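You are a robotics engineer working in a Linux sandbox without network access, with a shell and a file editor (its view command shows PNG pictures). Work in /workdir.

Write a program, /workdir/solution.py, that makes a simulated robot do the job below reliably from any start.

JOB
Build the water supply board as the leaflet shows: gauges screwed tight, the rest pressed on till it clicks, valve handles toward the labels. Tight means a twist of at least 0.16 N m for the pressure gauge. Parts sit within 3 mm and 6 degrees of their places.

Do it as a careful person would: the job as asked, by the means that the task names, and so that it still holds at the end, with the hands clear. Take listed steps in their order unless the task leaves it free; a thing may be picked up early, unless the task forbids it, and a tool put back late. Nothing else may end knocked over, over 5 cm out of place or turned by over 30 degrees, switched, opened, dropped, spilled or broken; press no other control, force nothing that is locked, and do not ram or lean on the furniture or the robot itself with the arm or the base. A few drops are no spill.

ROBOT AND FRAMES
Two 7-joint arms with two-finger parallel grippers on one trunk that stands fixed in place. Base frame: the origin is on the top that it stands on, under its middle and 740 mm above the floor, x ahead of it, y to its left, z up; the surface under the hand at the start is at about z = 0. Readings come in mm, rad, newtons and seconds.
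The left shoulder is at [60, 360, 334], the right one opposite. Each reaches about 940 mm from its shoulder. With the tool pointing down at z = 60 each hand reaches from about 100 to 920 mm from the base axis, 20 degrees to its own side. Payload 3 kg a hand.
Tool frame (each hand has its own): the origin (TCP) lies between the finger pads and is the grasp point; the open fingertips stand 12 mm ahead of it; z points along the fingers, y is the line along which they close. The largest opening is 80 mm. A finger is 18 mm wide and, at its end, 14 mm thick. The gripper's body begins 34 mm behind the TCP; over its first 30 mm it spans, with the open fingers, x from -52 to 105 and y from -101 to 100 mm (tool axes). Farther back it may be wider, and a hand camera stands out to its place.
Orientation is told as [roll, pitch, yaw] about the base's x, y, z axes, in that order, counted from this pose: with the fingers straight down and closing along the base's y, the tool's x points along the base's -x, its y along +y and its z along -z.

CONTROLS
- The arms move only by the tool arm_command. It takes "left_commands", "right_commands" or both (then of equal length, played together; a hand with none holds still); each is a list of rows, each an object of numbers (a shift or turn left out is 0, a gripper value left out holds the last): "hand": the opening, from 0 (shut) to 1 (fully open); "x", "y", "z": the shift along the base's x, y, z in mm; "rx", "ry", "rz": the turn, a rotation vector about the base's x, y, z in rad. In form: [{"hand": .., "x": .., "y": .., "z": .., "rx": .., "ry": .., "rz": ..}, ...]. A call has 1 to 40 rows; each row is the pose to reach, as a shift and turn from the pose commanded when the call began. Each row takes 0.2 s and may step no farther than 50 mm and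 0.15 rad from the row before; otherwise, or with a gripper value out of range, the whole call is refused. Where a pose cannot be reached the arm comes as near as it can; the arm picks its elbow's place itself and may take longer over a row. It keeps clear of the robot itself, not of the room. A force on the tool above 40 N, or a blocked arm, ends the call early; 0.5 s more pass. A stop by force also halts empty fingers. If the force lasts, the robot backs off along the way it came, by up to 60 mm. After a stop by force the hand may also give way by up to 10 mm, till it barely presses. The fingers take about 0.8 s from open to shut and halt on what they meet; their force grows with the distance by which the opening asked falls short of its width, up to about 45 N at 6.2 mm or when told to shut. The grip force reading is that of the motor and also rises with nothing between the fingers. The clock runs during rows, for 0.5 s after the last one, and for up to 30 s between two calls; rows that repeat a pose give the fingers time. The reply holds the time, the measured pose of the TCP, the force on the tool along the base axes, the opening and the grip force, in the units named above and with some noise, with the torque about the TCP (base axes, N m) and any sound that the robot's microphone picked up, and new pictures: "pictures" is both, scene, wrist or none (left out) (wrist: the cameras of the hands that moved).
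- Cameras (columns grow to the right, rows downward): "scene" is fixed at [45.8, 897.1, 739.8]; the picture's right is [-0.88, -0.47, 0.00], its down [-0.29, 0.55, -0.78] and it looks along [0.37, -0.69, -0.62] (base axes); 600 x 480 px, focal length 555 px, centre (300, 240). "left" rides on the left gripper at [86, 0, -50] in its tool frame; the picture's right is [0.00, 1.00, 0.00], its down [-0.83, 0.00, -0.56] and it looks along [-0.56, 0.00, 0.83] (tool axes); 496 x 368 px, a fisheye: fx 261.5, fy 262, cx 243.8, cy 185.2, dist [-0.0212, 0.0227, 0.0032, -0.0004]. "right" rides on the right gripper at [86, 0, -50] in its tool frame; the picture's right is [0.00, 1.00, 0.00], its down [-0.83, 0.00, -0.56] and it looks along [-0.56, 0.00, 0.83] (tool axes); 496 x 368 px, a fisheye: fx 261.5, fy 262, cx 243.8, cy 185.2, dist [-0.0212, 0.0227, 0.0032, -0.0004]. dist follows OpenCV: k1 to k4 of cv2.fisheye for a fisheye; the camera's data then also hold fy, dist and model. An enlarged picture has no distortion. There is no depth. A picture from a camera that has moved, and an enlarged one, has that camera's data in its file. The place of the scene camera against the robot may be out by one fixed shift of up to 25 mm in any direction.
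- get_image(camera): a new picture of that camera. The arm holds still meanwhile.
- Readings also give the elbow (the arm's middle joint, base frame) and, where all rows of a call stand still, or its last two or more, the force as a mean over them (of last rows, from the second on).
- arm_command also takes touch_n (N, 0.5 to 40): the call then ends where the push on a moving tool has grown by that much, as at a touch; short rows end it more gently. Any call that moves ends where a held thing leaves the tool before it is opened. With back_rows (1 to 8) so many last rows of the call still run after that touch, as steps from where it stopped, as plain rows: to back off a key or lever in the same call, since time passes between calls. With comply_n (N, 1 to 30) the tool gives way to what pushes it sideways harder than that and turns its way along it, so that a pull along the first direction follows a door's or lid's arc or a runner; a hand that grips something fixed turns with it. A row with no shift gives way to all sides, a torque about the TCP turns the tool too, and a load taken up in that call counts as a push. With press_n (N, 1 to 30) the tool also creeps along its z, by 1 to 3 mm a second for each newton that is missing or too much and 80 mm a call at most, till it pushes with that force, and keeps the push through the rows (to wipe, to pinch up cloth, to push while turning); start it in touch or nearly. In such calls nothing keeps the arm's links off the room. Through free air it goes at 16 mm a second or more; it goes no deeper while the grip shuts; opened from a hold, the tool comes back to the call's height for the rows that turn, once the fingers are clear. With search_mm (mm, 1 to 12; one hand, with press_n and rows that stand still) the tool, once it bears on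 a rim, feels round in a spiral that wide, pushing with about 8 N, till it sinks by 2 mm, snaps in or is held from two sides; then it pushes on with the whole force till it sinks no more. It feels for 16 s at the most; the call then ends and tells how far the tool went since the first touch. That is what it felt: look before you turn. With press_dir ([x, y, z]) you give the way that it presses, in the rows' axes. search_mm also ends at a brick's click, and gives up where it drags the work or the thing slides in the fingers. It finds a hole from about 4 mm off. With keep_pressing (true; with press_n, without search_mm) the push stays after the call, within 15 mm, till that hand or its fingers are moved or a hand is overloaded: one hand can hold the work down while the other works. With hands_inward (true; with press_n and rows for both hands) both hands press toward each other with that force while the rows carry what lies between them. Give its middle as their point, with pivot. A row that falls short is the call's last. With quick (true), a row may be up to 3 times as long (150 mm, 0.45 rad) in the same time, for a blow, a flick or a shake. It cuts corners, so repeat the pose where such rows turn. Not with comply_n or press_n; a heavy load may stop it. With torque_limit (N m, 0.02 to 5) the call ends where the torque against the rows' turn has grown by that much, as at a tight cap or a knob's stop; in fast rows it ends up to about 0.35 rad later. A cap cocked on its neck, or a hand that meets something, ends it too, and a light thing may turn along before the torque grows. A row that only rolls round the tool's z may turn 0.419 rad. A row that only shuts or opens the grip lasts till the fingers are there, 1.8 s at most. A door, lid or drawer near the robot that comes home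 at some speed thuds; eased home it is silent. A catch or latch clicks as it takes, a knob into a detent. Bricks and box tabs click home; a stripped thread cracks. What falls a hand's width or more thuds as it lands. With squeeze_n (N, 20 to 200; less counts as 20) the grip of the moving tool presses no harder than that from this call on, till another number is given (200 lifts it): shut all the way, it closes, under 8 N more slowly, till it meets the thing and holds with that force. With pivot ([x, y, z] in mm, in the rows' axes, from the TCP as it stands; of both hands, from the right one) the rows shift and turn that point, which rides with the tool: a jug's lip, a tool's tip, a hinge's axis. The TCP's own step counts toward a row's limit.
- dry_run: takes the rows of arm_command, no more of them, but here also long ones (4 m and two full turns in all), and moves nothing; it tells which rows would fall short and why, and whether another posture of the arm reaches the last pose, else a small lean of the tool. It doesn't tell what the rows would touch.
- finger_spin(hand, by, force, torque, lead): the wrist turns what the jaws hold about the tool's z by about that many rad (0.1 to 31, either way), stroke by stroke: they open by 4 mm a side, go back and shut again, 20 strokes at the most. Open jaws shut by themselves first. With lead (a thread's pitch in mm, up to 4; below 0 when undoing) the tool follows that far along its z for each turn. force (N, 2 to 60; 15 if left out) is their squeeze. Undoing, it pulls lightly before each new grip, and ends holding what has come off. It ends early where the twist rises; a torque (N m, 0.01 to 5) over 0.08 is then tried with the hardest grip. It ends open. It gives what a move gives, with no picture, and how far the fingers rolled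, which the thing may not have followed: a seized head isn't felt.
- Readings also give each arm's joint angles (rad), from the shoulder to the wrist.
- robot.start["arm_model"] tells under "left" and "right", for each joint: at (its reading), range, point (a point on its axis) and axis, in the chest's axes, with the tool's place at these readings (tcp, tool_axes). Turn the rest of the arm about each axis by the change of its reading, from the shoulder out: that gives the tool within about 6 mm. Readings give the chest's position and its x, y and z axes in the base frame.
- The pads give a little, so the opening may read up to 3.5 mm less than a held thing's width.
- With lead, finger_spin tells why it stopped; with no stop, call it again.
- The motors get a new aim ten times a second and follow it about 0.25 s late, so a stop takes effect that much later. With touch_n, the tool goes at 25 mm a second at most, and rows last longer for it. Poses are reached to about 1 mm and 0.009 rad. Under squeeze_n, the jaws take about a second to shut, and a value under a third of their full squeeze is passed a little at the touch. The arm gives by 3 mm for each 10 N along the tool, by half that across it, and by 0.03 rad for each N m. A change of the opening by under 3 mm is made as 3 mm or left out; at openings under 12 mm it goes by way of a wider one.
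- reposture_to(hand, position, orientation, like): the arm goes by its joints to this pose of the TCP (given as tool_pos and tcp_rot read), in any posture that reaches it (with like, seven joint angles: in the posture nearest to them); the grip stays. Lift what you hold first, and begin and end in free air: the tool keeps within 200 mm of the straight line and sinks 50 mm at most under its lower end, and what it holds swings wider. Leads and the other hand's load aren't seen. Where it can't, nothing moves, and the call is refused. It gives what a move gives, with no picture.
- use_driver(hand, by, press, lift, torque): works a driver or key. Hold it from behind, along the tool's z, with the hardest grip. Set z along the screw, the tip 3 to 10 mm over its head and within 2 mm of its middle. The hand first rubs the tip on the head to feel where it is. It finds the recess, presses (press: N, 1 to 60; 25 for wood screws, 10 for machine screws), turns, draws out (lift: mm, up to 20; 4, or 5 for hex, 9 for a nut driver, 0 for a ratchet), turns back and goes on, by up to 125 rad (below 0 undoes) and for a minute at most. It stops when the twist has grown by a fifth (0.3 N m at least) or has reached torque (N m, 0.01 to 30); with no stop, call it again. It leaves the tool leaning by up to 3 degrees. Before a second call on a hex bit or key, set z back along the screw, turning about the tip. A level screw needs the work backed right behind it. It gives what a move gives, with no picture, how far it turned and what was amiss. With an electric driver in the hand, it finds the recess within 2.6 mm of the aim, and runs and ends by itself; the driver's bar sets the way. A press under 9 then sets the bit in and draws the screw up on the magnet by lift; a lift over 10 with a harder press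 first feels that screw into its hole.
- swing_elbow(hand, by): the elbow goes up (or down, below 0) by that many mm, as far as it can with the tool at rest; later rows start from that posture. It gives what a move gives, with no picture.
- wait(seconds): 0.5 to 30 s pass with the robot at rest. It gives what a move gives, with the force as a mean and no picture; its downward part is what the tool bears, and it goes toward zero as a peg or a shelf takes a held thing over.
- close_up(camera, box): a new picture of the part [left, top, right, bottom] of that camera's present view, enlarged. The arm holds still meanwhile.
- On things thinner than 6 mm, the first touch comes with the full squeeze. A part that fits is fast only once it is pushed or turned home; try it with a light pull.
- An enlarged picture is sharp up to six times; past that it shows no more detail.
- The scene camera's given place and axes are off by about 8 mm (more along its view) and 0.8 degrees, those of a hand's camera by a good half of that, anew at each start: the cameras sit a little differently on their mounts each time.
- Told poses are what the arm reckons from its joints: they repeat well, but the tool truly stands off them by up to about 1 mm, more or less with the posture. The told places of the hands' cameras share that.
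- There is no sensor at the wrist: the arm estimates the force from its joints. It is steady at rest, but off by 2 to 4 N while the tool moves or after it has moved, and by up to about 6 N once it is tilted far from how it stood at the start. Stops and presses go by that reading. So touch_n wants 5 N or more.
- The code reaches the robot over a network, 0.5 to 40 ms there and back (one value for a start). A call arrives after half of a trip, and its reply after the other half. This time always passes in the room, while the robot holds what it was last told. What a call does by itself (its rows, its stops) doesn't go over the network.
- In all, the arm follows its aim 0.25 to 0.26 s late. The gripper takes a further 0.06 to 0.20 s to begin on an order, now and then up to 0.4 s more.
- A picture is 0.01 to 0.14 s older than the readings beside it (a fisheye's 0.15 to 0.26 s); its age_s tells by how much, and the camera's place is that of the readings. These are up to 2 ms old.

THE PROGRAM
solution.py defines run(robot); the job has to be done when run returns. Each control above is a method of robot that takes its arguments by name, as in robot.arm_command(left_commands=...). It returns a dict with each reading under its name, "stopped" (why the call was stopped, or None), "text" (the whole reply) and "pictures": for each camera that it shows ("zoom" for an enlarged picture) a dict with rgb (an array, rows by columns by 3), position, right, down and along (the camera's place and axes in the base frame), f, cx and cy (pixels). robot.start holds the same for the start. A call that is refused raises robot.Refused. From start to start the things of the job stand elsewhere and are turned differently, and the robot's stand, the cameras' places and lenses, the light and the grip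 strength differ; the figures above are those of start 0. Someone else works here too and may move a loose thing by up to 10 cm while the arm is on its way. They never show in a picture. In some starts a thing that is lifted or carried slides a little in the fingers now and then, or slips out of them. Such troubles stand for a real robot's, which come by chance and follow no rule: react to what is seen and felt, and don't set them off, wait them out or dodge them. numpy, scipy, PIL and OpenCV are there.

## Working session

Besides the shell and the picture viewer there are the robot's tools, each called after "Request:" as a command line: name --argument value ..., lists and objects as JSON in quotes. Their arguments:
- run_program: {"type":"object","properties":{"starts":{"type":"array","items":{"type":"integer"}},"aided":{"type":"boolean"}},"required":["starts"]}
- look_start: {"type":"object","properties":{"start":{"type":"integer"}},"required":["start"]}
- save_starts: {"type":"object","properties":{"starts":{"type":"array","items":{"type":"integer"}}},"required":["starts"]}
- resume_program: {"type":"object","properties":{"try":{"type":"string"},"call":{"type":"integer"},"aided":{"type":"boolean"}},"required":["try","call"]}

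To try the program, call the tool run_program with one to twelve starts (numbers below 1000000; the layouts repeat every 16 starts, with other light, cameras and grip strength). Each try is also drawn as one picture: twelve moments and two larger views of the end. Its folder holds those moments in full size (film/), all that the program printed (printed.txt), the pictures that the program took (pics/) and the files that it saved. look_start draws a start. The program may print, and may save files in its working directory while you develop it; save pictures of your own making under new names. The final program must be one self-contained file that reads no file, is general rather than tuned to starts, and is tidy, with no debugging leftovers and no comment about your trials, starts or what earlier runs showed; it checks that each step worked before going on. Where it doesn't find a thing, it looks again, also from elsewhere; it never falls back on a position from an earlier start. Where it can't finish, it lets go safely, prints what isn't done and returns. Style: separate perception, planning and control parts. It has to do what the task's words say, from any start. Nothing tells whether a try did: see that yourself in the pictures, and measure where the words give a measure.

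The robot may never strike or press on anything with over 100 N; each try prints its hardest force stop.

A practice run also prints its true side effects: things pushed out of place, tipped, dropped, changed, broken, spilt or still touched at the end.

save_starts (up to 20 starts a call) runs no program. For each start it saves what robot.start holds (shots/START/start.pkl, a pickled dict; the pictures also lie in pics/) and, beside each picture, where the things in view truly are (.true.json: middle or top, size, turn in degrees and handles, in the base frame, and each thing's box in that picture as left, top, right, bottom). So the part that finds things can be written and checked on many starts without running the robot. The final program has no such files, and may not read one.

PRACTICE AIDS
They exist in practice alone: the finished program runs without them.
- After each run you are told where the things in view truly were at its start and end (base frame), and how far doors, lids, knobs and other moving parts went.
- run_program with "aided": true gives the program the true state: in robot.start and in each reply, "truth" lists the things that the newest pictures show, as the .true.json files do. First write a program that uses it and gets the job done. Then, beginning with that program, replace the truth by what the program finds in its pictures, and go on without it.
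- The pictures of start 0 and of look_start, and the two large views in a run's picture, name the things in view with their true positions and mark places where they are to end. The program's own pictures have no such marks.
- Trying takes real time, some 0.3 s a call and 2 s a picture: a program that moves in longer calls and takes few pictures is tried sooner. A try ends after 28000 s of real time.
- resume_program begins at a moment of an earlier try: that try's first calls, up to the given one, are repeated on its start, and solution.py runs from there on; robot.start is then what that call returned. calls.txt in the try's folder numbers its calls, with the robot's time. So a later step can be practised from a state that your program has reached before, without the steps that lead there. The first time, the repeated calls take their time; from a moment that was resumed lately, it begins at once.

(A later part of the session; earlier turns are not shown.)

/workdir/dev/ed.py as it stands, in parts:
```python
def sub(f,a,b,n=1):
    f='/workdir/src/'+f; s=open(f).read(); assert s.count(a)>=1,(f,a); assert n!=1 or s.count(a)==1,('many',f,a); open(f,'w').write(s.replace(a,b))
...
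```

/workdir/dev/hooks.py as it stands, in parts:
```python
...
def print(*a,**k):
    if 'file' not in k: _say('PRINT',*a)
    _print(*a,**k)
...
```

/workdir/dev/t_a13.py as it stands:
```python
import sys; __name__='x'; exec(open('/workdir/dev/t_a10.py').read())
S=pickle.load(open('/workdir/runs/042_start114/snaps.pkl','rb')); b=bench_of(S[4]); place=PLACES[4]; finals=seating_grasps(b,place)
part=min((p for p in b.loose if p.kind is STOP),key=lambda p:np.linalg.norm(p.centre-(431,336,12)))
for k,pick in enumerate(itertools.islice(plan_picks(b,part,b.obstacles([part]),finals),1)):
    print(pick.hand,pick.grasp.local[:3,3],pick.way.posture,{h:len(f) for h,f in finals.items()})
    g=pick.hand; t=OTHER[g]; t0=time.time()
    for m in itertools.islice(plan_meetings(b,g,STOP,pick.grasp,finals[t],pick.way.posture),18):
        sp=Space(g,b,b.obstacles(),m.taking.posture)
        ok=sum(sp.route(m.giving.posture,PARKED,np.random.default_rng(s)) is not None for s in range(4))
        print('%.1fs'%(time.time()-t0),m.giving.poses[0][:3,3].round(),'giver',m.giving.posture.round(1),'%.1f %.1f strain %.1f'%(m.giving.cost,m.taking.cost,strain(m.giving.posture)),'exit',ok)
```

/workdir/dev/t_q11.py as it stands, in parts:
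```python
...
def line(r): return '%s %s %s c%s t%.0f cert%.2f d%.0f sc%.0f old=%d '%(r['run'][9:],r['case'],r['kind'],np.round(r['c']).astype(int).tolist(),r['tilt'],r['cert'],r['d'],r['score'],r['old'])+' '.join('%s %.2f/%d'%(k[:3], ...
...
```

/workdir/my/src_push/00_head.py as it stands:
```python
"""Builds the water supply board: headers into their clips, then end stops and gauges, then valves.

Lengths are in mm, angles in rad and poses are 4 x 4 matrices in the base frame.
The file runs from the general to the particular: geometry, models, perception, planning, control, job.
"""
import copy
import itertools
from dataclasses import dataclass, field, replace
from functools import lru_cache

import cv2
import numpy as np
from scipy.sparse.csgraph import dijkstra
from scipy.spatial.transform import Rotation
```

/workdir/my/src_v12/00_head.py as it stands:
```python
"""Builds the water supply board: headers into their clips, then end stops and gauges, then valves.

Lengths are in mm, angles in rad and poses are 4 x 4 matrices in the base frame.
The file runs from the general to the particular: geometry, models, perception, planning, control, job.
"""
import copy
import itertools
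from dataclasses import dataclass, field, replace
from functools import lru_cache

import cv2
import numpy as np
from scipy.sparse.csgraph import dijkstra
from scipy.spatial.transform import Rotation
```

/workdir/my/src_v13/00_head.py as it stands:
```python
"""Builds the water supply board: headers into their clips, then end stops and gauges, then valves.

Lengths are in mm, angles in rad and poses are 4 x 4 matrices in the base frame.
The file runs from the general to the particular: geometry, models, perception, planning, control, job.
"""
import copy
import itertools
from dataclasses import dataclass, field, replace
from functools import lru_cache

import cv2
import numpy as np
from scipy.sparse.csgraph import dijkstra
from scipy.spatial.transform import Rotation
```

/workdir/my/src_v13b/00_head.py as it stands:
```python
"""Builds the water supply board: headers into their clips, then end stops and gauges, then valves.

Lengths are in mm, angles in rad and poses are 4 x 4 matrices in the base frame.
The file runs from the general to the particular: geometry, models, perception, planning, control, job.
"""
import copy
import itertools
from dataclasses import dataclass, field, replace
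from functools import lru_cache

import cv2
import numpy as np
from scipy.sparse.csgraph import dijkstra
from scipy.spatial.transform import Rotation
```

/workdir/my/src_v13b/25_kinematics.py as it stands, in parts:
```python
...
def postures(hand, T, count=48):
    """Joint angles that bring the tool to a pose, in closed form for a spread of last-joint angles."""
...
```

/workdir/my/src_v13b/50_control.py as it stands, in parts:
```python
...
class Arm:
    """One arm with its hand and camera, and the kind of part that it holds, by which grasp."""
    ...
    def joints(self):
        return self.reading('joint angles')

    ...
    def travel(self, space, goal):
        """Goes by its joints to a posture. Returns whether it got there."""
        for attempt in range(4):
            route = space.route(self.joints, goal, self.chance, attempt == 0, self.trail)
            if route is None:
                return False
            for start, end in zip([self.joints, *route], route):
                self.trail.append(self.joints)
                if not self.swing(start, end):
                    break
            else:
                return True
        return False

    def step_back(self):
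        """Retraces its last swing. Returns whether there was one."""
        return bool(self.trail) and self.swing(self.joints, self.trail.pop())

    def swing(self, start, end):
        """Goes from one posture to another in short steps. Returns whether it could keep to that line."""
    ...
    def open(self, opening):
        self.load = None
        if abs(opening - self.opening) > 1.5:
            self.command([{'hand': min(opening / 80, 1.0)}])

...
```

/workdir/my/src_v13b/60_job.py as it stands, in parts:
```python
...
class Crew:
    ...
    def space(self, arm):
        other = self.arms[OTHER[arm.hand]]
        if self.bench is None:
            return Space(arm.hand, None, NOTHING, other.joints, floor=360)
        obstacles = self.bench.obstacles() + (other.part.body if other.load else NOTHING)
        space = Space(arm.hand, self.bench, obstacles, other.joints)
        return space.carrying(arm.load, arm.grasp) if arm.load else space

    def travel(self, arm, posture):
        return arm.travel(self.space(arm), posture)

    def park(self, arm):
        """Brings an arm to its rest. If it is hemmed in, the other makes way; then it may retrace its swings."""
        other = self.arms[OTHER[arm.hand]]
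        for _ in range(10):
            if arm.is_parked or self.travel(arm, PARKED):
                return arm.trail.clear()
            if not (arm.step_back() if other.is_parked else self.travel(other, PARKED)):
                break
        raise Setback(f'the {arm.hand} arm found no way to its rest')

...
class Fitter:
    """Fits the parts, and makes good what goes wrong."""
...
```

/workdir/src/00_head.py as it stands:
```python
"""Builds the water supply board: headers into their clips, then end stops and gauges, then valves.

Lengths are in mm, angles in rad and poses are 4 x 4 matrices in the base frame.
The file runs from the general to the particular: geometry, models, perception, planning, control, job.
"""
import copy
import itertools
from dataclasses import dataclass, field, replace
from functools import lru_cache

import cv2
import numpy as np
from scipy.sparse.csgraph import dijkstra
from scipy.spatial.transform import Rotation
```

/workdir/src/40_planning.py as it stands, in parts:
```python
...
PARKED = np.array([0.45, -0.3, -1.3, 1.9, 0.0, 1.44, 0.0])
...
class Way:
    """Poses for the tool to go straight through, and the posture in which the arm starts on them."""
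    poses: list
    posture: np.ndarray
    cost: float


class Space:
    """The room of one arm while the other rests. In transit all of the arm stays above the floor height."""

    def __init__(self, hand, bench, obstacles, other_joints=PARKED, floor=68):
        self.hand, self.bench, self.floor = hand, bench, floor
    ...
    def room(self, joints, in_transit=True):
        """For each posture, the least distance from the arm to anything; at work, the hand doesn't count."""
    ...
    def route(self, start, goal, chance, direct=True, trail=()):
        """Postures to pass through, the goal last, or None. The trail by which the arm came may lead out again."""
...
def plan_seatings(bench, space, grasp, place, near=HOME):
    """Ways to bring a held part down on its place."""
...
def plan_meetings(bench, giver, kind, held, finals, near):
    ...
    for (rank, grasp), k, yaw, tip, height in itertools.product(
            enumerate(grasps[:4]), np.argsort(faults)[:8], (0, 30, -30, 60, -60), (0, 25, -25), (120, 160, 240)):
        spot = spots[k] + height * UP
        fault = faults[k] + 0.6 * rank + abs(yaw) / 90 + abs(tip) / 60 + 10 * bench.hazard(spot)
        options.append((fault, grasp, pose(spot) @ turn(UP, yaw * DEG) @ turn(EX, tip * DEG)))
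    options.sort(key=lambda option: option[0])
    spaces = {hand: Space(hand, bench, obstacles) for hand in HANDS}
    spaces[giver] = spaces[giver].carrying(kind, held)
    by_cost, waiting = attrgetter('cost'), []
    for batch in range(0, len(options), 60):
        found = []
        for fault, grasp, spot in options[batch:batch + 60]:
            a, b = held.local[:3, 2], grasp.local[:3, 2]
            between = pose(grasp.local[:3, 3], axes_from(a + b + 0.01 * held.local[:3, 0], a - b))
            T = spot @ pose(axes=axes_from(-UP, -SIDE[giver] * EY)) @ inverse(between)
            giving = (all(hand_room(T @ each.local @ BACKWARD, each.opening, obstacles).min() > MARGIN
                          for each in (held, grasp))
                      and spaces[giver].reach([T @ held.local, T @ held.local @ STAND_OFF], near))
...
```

```bash
cd /workdir; export OMP_NUM_THREADS=1 OPENBLAS_NUM_THREADS=1; cat > /tmp/e2.py <<'EOF'
exec(open('/workdir/dev/ed.py').read())
sub('00_head.py','''from functools import lru_cache
''','''from functools import lru_cache
from operator import attrgetter
''')
EOF
python /tmp/e2.py; grep -n "key=lambda way: way.cost" src/*.py; time python dev/t_a13.py 2>&1 | tail -30; cp my/ga.txt my/ga_v13.txt; cp my/gb.txt my/gb_v13.txt; cat my/ga.txt my/gb.txt | cut -c1-200
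```

```text
src/40_planning.py:670:        for way in sorted(filter(None, ways), key=lambda way: way.cost)[:2]:
src/60_job.py:471:        return self.crew.come_down(arm, sorted(ways, key=lambda way: way.cost)) is not None
right [6.76 0.   5.19] [ 1.01  0.72  0.06  1.65 -0.43  0.68  1.38] {'left': 24, 'right': 0}
0.8s [348. 139. 162.] giver [ 0.9  0.3  0.1  2.4 -0.4 -0.   0.3] 2.3 2.3 strain 0.9 exit 4
1.6s [340. 147. 162.] giver [ 1.5  0.3 -0.5  2.3 -0.7  0.2  1.3] 2.9 2.3 strain 1.2 exit 4
1.9s [263. 139. 162.] giver [ 1.4  0.2 -0.3  2.5 -0.7 -0.1  0.8] 2.8 3.7 strain 1.2 exit 4
2.4s [348. 139. 162.] giver [ 0.9  0.3  0.1  2.4 -0.4 -0.   0.3] 2.3 3.7 strain 0.9 exit 4
3.0s [340. 147. 162.] giver [ 1.5  0.3 -0.5  2.3 -0.7  0.2  1.3] 2.9 3.3 strain 1.2 exit 4
3.2s [263. 139. 162.] giver [ 1.4  0.2 -0.3  2.5 -0.7 -0.1  0.8] 2.8 3.6 strain 1.2 exit 4
3.8s [348. 228. 162.] giver [ 1.   0.4  0.1  2.1 -0.5  0.1  0.4] 1.8 2.3 strain 0.8 exit 4
4.1s [432. 228. 162.] giver [ 0.9  0.5  0.1  2.  -0.2  0.1  0.1] 1.7 2.3 strain 0.7 exit 4
4.3s [442. 226. 162.] giver [ 0.8  0.5  0.2  1.9  0.5  0.4 -1.1] 2.0 2.6 strain 0.7 exit 4
7.7s [341. 147. 154.] giver [-0.3  1.3  1.4  2.4 -2.4  1.4  1.8] 6.6 2.4 strain 2.8 exit 3
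8.5s [341. 236. 162.] giver [ 1.2  0.4 -0.1  2.  -0.7  0.3  1.3] 1.9 2.2 strain 0.9 exit 4
8.7s [425. 236. 162.] giver [ 1.1  0.5 -0.1  1.9 -0.6  0.3  1. ] 1.6 2.5 strain 0.8 exit 4
8.9s [264. 229. 162.] giver [ 1.1  0.4  0.   2.2 -0.7  0.1  0.8] 2.0 2.7 strain 0.9 exit 4
9.6s [340. 147. 242.] giver [ 1.1  0.1  0.   2.3 -0.7  0.4  1.1] 2.2 2.2 strain 0.9 exit 4
10.1s [341. 236. 162.] giver [ 1.2  0.4 -0.1  2.  -0.7  0.3  1.3] 1.9 3.0 strain 0.9 exit 4
10.3s [432. 228. 162.] giver [ 0.9  0.5  0.1  2.  -0.2  0.1  0.1] 1.7 3.6 strain 0.7 exit 4
10.6s [358. 137. 162.] giver [ 0.5  0.3  0.5  2.3  0.7  0.2 -1.2] 3.1 7.1 strain 0.9 exit 4
11.2s [425. 236. 162.] giver [ 1.1  0.5 -0.1  1.9 -0.6  0.3  1. ] 1.6 3.4 strain 0.8 exit 4
0 done 12 t 28 puts 3 calls 379 risk 219 len 10.3m | lift line:15/z70/116 meet swing:77/z125/163 put line:3/z68/103 put swing:6/z104/114 seat line:10/z156/192 seat swing:108/z146/201
1 done 12 t 44 puts 3 calls 383 risk 251 len 11.5m | lift line:16/z75/143 meet swing:63/z124/204 put line:6/z80/127 put swing:23/z121/158 seat line:6/z146/164 seat swing:137/z148/198
2 done 12 t 73 puts 5 calls 458 risk 368 len 13.2m | lift line:8/z69/117 meet swing:48/z122/225 put line:2/z65/113 put swing:32/z125/163 seat line:15/z162/192 seat swing:264/z171/367
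3 done 12 t 29 puts 1 calls 375 risk 228 len 9.1m | lift line:8/z70/117 meet swing:27/z115/160 put line:2/z71/103 put swing:5/z110/115 seat line:6/z146/164 seat swing:181/z152/243
4 done 12 t 32 puts 1 calls 390 risk 287 len 10.4m | lift line:10/z72/123 meet swing:54/z122/154 put line:0/z53/90 put swing:17/z130/158 seat line:6/z146/164 seat swing:200/z153/211
5 done 12 t 40 puts 2 calls 406 risk 297 len 14.7m | lift line:24/z73/117 meet swing:150/z126/178 put line:1/z66/103 put swing:17/z123/146 seat line:6/z146/164 seat swing:99/z138/171
6 done 12 t 35 puts 1 calls 357 risk 267 len 9.9m | lift line:12/z70/117 meet swing:44/z125/159 put line:0/z51/91 put swing:12/z117/141 seat line:6/z146/164 seat swing:194/z152/254
7 done 12 t 60 puts 4 calls 396 risk 393 len 12.3m | lift line:13/z70/116 meet swing:43/z115/153 put line:1/z59/96 put swing:37/z130/163 seat line:10/z156/192 seat swing:288/z159/244
8 done 12 t 50 puts 4 calls 410 risk 239 len 12.0m | lift line:9/z69/122 meet swing:67/z126/189 put line:2/z61/103 put swing:23/z112/159 seat line:6/z146/164 seat swing:133/z145/222
9 done 12 t 80 puts 4 calls 459 risk 310 len 12.6m | lift line:13/z70/118 meet swing:45/z119/159 put line:2/z61/96 put swing:36/z128/191 seat line:6/z146/164 seat swing:208/z155/230
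10 done 12 t 64 puts 3 calls 432 risk 322 len 12.5m | lift line:12/z71/117 meet swing:43/z120/154 put line:2/z65/103 put swing:31/z122/148 seat line:15/z162/192 seat swing:221/z155/282
11 done 12 t 38 puts 4 calls 389 risk 312 len 13.4m | lift line:16/z70/117 meet swing:122/z132/176 put line:4/z67/103 put swing:25/z118/156 seat line:10/z156/192 seat swing:136/z148/196
12 done 12 t 35 puts 2 calls 398 risk 287 len 13.8m | lift line:14/z73/117 meet swing:118/z128/209 put line:1/z71/104 put swing:18/z123/141 seat line:6/z146/164 seat swing:131/z145/187
13 done 12 t 40 puts 2 calls 393 risk 292 len 9.9m | lift line:9/z72/117 meet swing:42/z124/238 put line:3/z77/113 put swing:15/z125/147 seat line:6/z146/164 seat swing:216/z160/251
14 done 12 t 38 puts 4 calls 396 risk 222 len 10.8m | lift line:12/z70/117 meet swing:31/z115/153 put line:3/z66/107 put swing:13/z108/147 seat line:6/z146/164 seat swing:158/z143/210
15 done 12 t 33 puts 1 calls 372 risk 238 len 9.1m | lift line:17/z73/122 meet swing:44/z126/186 put line:0/z54/90 put swing:25/z150/170 seat line:6/z146/164 seat swing:147/z156/237
real	0m12.076s
user	0m11.782s
sys	0m0.290s
```

```bash
cd /workdir; export OMP_NUM_THREADS=1 OPENBLAS_NUM_THREADS=1; cat > /tmp/e3.py <<'EOF'
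exec(open('/workdir/dev/ed.py').read())
sub('40_planning.py','''    by_cost, waiting = attrgetter('cost'), []
''','''    waiting = []
''')
sub('40_planning.py','''    posture: np.ndarray
    cost: float


class Space:''','''    posture: np.ndarray
    cost: float


by_cost = attrgetter('cost')


class Space:''')
sub('40_planning.py','key=lambda way: way.cost)[:2]','key=by_cost)[:2]')
sub('60_job.py','sorted(ways, key=lambda way: way.cost)','sorted(ways, key=by_cost)')
sub('60_job.py','''        for _ in range(10):
            if arm.is_parked or self.travel(arm, PARKED):
                return arm.trail.clear()
            if not (arm.step_back() if other.is_parked else self.travel(other, PARKED)):
''','''        for attempt in range(12):
            if arm.is_parked or self.travel(arm, PARKED):
                return arm.trail.clear()
            if attempt and not (arm.step_back() if other.is_parked else self.travel(other, PARKED)):
''')
EOF
python /tmp/e3.py; bash dev/j2.sh
```

```text
0 done 12 t 30 puts 3 calls 375 risk 235 len 10.8m | lift line:15/z70/116 meet swing:91/z128/190 put line:3/z68/103 put swing:6/z104/114 seat line:10/z156/192 seat swing:111/z146/201
1 done 12 t 45 puts 3 calls 376 risk 258 len 11.4m | lift line:16/z75/143 meet swing:60/z124/204 put line:6/z80/127 put swing:23/z121/158 seat line:6/z146/164 seat swing:147/z149/203
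2 done 12 t 75 puts 5 calls 428 risk 371 len 12.4m | lift line:8/z69/117 meet swing:48/z126/237 put line:2/z65/113 put swing:31/z124/179 seat line:10/z156/192 seat swing:272/z177/367
3 done 12 t 26 puts 1 calls 355 risk 216 len 8.8m | lift line:8/z70/117 meet swing:20/z112/154 put line:2/z71/103 put swing:5/z110/115 seat line:6/z146/164 seat swing:176/z149/243
4 done 12 t 30 puts 1 calls 385 risk 287 len 10.1m | lift line:10/z72/123 meet swing:63/z129/205 put line:0/z53/90 put swing:17/z130/158 seat line:6/z146/164 seat swing:191/z152/211
5 done 12 t 44 puts 2 calls 386 risk 297 len 14.6m | lift line:24/z73/117 meet swing:154/z127/178 put line:1/z66/103 put swing:17/z123/146 seat line:6/z146/164 seat swing:95/z137/171
6 done 12 t 36 puts 1 calls 347 risk 264 len 9.7m | lift line:12/z70/117 meet swing:40/z125/159 put line:0/z51/91 put swing:12/z117/141 seat line:6/z146/164 seat swing:195/z155/254
7 done 12 t 71 puts 4 calls 393 risk 391 len 12.2m | lift line:13/z70/116 meet swing:42/z114/153 put line:1/z59/96 put swing:37/z130/163 seat line:10/z156/192 seat swing:287/z159/244
8 done 12 t 50 puts 4 calls 394 risk 244 len 12.5m | lift line:9/z69/122 meet swing:85/z130/171 put line:2/z61/103 put swing:25/z112/152 seat line:6/z146/164 seat swing:117/z141/209
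9 done 12 t 82 puts 4 calls 438 risk 332 len 12.3m | lift line:13/z70/118 meet swing:63/z127/215 put line:2/z61/96 put swing:47/z133/202 seat line:6/z146/164 seat swing:202/z155/230
Setback: no seating.
10 done 12 t 67 puts 4 calls 407 risk 282 len 12.4m | lift line:12/z72/117 meet swing:34/z119/160 put line:2/z69/113 put swing:56/z130/180 seat line:15/z162/192 seat swing:163/z146/204
11 done 12 t 39 puts 4 calls 389 risk 305 len 13.2m | lift line:16/z70/117 meet swing:118/z135/206 put line:4/z67/103 put swing:25/z118/156 seat line:10/z156/192 seat swing:132/z144/195
12 done 12 t 37 puts 2 calls 380 risk 292 len 13.7m | lift line:14/z73/117 meet swing:120/z129/209 put line:1/z71/104 put swing:18/z123/141 seat line:6/z146/164 seat swing:134/z146/199
13 done 12 t 50 puts 2 calls 386 risk 301 len 9.7m | lift line:9/z72/117 meet swing:38/z123/236 put line:3/z77/113 put swing:15/z125/147 seat line:6/z146/164 seat swing:230/z164/273
14 done 12 t 44 puts 4 calls 391 risk 214 len 10.6m | lift line:12/z70/117 meet swing:30/z116/153 put line:3/z66/107 put swing:13/z108/147 seat line:6/z146/164 seat swing:151/z145/212
15 done 12 t 31 puts 1 calls 344 risk 209 len 8.7m | lift line:17/z73/122 meet swing:29/z117/156 put line:0/z54/90 put swing:21/z144/187 seat line:6/z146/164 seat swing:137/z150/237
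```

```bash
cd /workdir; export OMP_NUM_THREADS=1 OPENBLAS_NUM_THREADS=1; diff -r src my/src_v13b; cat > dev/t_a14.py <<'EOF'
import sys
src=open('/workdir/dev/t_j2.py').read()
head,tail=src.split("for s in map(int,argv[1:]):")
exec(head)
_co=Fitter.come_over
def co(self,arm,grasp,place):
    ways=list(plan_seatings(self.bench,self.crew.space(arm),grasp,place,arm.joints)); q=arm.joints.copy(); sp=self.crew.space(arm)
    r=_co(self,arm,grasp,place)
    if not r:
        print('FAIL',place.name,arm.hand,'ways',len(ways),'from',q.round(2),'room',sp.room(q[None]))
        for w in ways: print('  to',w.posture.round(2),round(w.cost,1),'room',sp.room(w.posture[None]),[sp.route(q,w.posture,np.random.default_rng(s)) is not None for s in range(6)])
    return r
Fitter.come_over=co
exec("for s in map(int,argv[1:]):"+tail)
EOF
timeout 500 python dev/t_a14.py 10
```

```text
diff -r src/00_head.py my/src_v13b/00_head.py
10d9
< from operator import attrgetter
diff -r src/40_planning.py my/src_v13b/40_planning.py
98,100d97
< by_cost = attrgetter('cost')
< 
< 
588d584
<     cost: float
596,599c592
<     """Ways for the hands to meet over the bench, so that the other takes a part upright; best first.
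< 
<     Those that strain the arms are held back while the spots still to be tried may give better ones.
<     """
---
>     """Ways for the hands to meet over the bench, so that the other takes a part upright; best first."""
614d606
<     waiting = []
627,631c619,620
<                 found.append(Meeting(giving, taking, grasp, fault + giving.cost + taking.cost))
<         waiting = sorted(waiting + sorted(found, key=by_cost)[:3], key=by_cost)
<         while waiting and waiting[0].cost < fault + 7.5:
<             yield waiting.pop(0)
<     yield from waiting
---
>                 found.append((fault + giving.cost + taking.cost, Meeting(giving, taking, grasp)))
>         yield from (meeting for _, meeting in sorted(found, key=lambda entry: entry[0])[:3])
673c662
<         for way in sorted(filter(None, ways), key=by_cost)[:2]:
---
>         for way in sorted(filter(None, ways), key=lambda way: way.cost)[:2]:
diff -r src/60_job.py my/src_v13b/60_job.py
28c28
<         for attempt in range(12):
---
>         for _ in range(10):
31c31
<             if attempt and not (arm.step_back() if other.is_parked else self.travel(other, PARKED)):
---
>             if not (arm.step_back() if other.is_parked else self.travel(other, PARKED)):
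471c471
<         return self.crew.come_down(arm, sorted(ways, key=by_cost)) is not None
---
>         return self.crew.come_down(arm, sorted(ways, key=lambda way: way.cost)) is not None
FAIL red header right ways 1 from [-2.15  0.32  1.73  2.74 -0.03  0.63 -2.06] room [14.72]
  to [-1.3   0.42  1.74  2.71 -0.32  0.85 -2.36] 3.9 room [23.56] [True, True, True, True, True, True]
Setback: no seating.
10 done 12 t 128 puts 4 calls 407 risk 282 len 12.4m | lift line:12/z72/117 meet swing:34/z119/160 put line:2/z69/113 put swing:56/z130/180 seat line:15/z162/192 seat swing:163/z146/204
```

```bash
cd /workdir; export OMP_NUM_THREADS=1 OPENBLAS_NUM_THREADS=1; cat > dev/t_a14.py <<'EOF'
import sys
src=open('/workdir/dev/t_j2.py').read()
head,tail=src.split("for s in map(int,argv[1:]):")
exec(head)
_r=Space.route
def rt(self,start,goal,chance,direct=True,trail=()):
    t=time.process_time(); r=_r(self,start,goal,chance,direct,trail)
    if r is None: print('no route',self.hand,start.round(2),goal.round(2),direct,'%.1fs'%(time.process_time()-t),self.room(np.array([start,goal])),[_r(self,start,goal,np.random.default_rng(s),direct,trail) is not None for s in range(8)])
    return r
Space.route=rt
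_s=Arm.swing
def sw(self,a,b):
    r=_s(self,a,b)
    if not r: print('swing failed',a.round(2),b.round(2))
    return r
Arm.swing=sw
exec("for s in map(int,argv[1:]):"+tail)
EOF
(timeout 500 python dev/t_a14.py 10 > /tmp/a.txt & timeout 500 python dev/t_a14.py 2 9 > /tmp/b.txt; wait); cat /tmp/a.txt /tmp/b.txt | cut -c1-260
```

```text
no route right [-2.15  0.32  1.73  2.74 -0.03  0.63 -2.06] [-1.3   0.42  1.74  2.71 -0.32  0.85 -2.36] True 15.1s [14.72 23.56] [True, True, True, True, True, True, True, True]
Setback: no seating.
no route left [ 0.89  0.59  0.38  1.57 -0.24  1.03 -1.55] [ 0.6  -0.93  1.72  2.83 -2.46 -0.17  0.91] True 3.4s [50.  12.1] [False, False, False, False, False, False, False, False]
no route left [ 0.89  0.59  0.38  1.57 -0.24  1.03 -1.55] [ 0.54 -0.56  1.52  2.83 -2.7  -0.14 -2.36] True 3.1s [50.   14.92] [False, False, False, False, False, False, False, False]
no route left [ 0.89  0.59  0.38  1.57 -0.24  1.03 -1.55] [ 0.53 -0.69  1.57  2.85 -2.47 -0.16  0.67] True 2.8s [50.   12.28] [False, False, False, False, False, False, False, False]
no route left [ 0.89  0.59  0.38  1.57 -0.24  1.03 -1.55] [ 0.7  -0.99  1.67  2.63 -2.5  -0.49  1.02] True 2.6s [50.   15.27] [False, False, False, False, False, False, False, False]
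no route left [ 0.89  0.59  0.38  1.57 -0.24  1.03 -1.55] [ 0.64 -0.97  1.76  2.62 -2.46 -0.44  1.02] True 2.7s [50.   12.11] [False, False, False, False, False, False, False, False]
no route left [ 0.89  0.59  0.38  1.57 -0.24  1.03 -1.55] [ 0.67 -0.91  1.7   2.6  -2.6  -0.49  1.14] True 3.0s [50.   13.94] [False, False, False, False, False, False, False, False]
10 done 12 t 292 puts 4 calls 407 risk 282 len 12.4m | lift line:12/z72/117 meet swing:34/z119/160 put line:2/z69/113 put swing:56/z130/180 seat line:15/z162/192 seat swing:163/z146/204
2 done 12 t 78 puts 5 calls 428 risk 371 len 12.4m | lift line:8/z69/117 meet swing:48/z126/237 put line:2/z65/113 put swing:31/z124/179 seat line:10/z156/192 seat swing:272/z177/367
9 done 12 t 84 puts 4 calls 438 risk 332 len 12.3m | lift line:13/z70/118 meet swing:63/z127/215 put line:2/z61/96 put swing:47/z133/202 seat line:6/z146/164 seat swing:202/z155/230
```

```bash
cd /workdir; export OMP_NUM_THREADS=1 OPENBLAS_NUM_THREADS=1; cat > /tmp/e4.py <<'EOF'
exec(open('/workdir/dev/ed.py').read())
sub('60_job.py','''        for attempt in range(12):
            if arm.is_parked or self.travel(arm, PARKED):
                return arm.trail.clear()
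            if attempt and not (arm''','''        for _ in range(10):
            if arm.is_parked or self.travel(arm, PARKED):
                return arm.trail.clear()
            if not (arm''')
sub('50_control.py','''        for attempt in range(4):
            route = space.route(self.joints, goal, self.chance, attempt == 0, self.trail)
            if route is None:
                return False
            for start, end in zip([self.joints, *route], route):
                self.trail.append(self.joints)
                if not self.swing(start, end):
                    break
            else:
                return True
        return False
''','''        for attempt in range(4):
            route = space.route(self.joints, goal, self.chance, attempt == 0, self.trail)
            if route and self.follow(route):
                return True
            if attempt and not route:
                break
        return False

    def follow(self, route):
        """Swings through the postures. Returns whether it could keep to that line."""
        for start, end in zip([self.joints, *route], route):
            self.trail.append(self.joints)
            if not self.swing(start, end):
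                return False
        return True
''')
EOF
python /tmp/e4.py; bash dev/j2.sh | cut -c1-70
```

```text
0 done 12 t 30 puts 3 calls 375 risk 235 len 10.8m | lift line:15/z70/
1 done 12 t 45 puts 3 calls 376 risk 258 len 11.4m | lift line:16/z75/
2 done 12 t 74 puts 5 calls 428 risk 371 len 12.4m | lift line:8/z69/1
3 done 12 t 29 puts 1 calls 355 risk 216 len 8.8m | lift line:8/z70/11
4 done 12 t 32 puts 1 calls 385 risk 287 len 10.1m | lift line:10/z72/
5 done 12 t 47 puts 2 calls 386 risk 297 len 14.6m | lift line:24/z73/
6 done 12 t 40 puts 1 calls 347 risk 264 len 9.7m | lift line:12/z70/1
7 done 12 t 64 puts 4 calls 393 risk 391 len 12.2m | lift line:13/z70/
8 done 12 t 50 puts 4 calls 394 risk 244 len 12.5m | lift line:9/z69/1
9 done 12 t 78 puts 4 calls 438 risk 332 len 12.3m | lift line:13/z70/
10 done 12 t 91 puts 3 calls 392 risk 285 len 11.7m | lift line:12/z71
11 done 12 t 42 puts 4 calls 389 risk 305 len 13.2m | lift line:16/z70
12 done 12 t 39 puts 2 calls 380 risk 292 len 13.7m | lift line:14/z73
13 done 12 t 49 puts 2 calls 386 risk 301 len 9.7m | lift line:9/z72/1
14 done 12 t 41 puts 4 calls 391 risk 214 len 10.6m | lift line:12/z70
15 done 12 t 31 puts 1 calls 344 risk 209 len 8.7m | lift line:17/z73/
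```

```bash
cd /workdir; cat src/*.py > solution.py; python -m py_compile solution.py; awk 'length>120' solution.py | wc -l; grep -n -i -E "truth|pickle|open\('|hooks|start[0-9]" solution.py; cp solution.py my/solution_v14.py; rm -rf my/src_v14; cp -r src my/src_v14; wc -l solution.py; df -h /workdir | tail -1
```

```text
0
2722 solution.py
/dev/vda        252G   21G   62G  25% /
```

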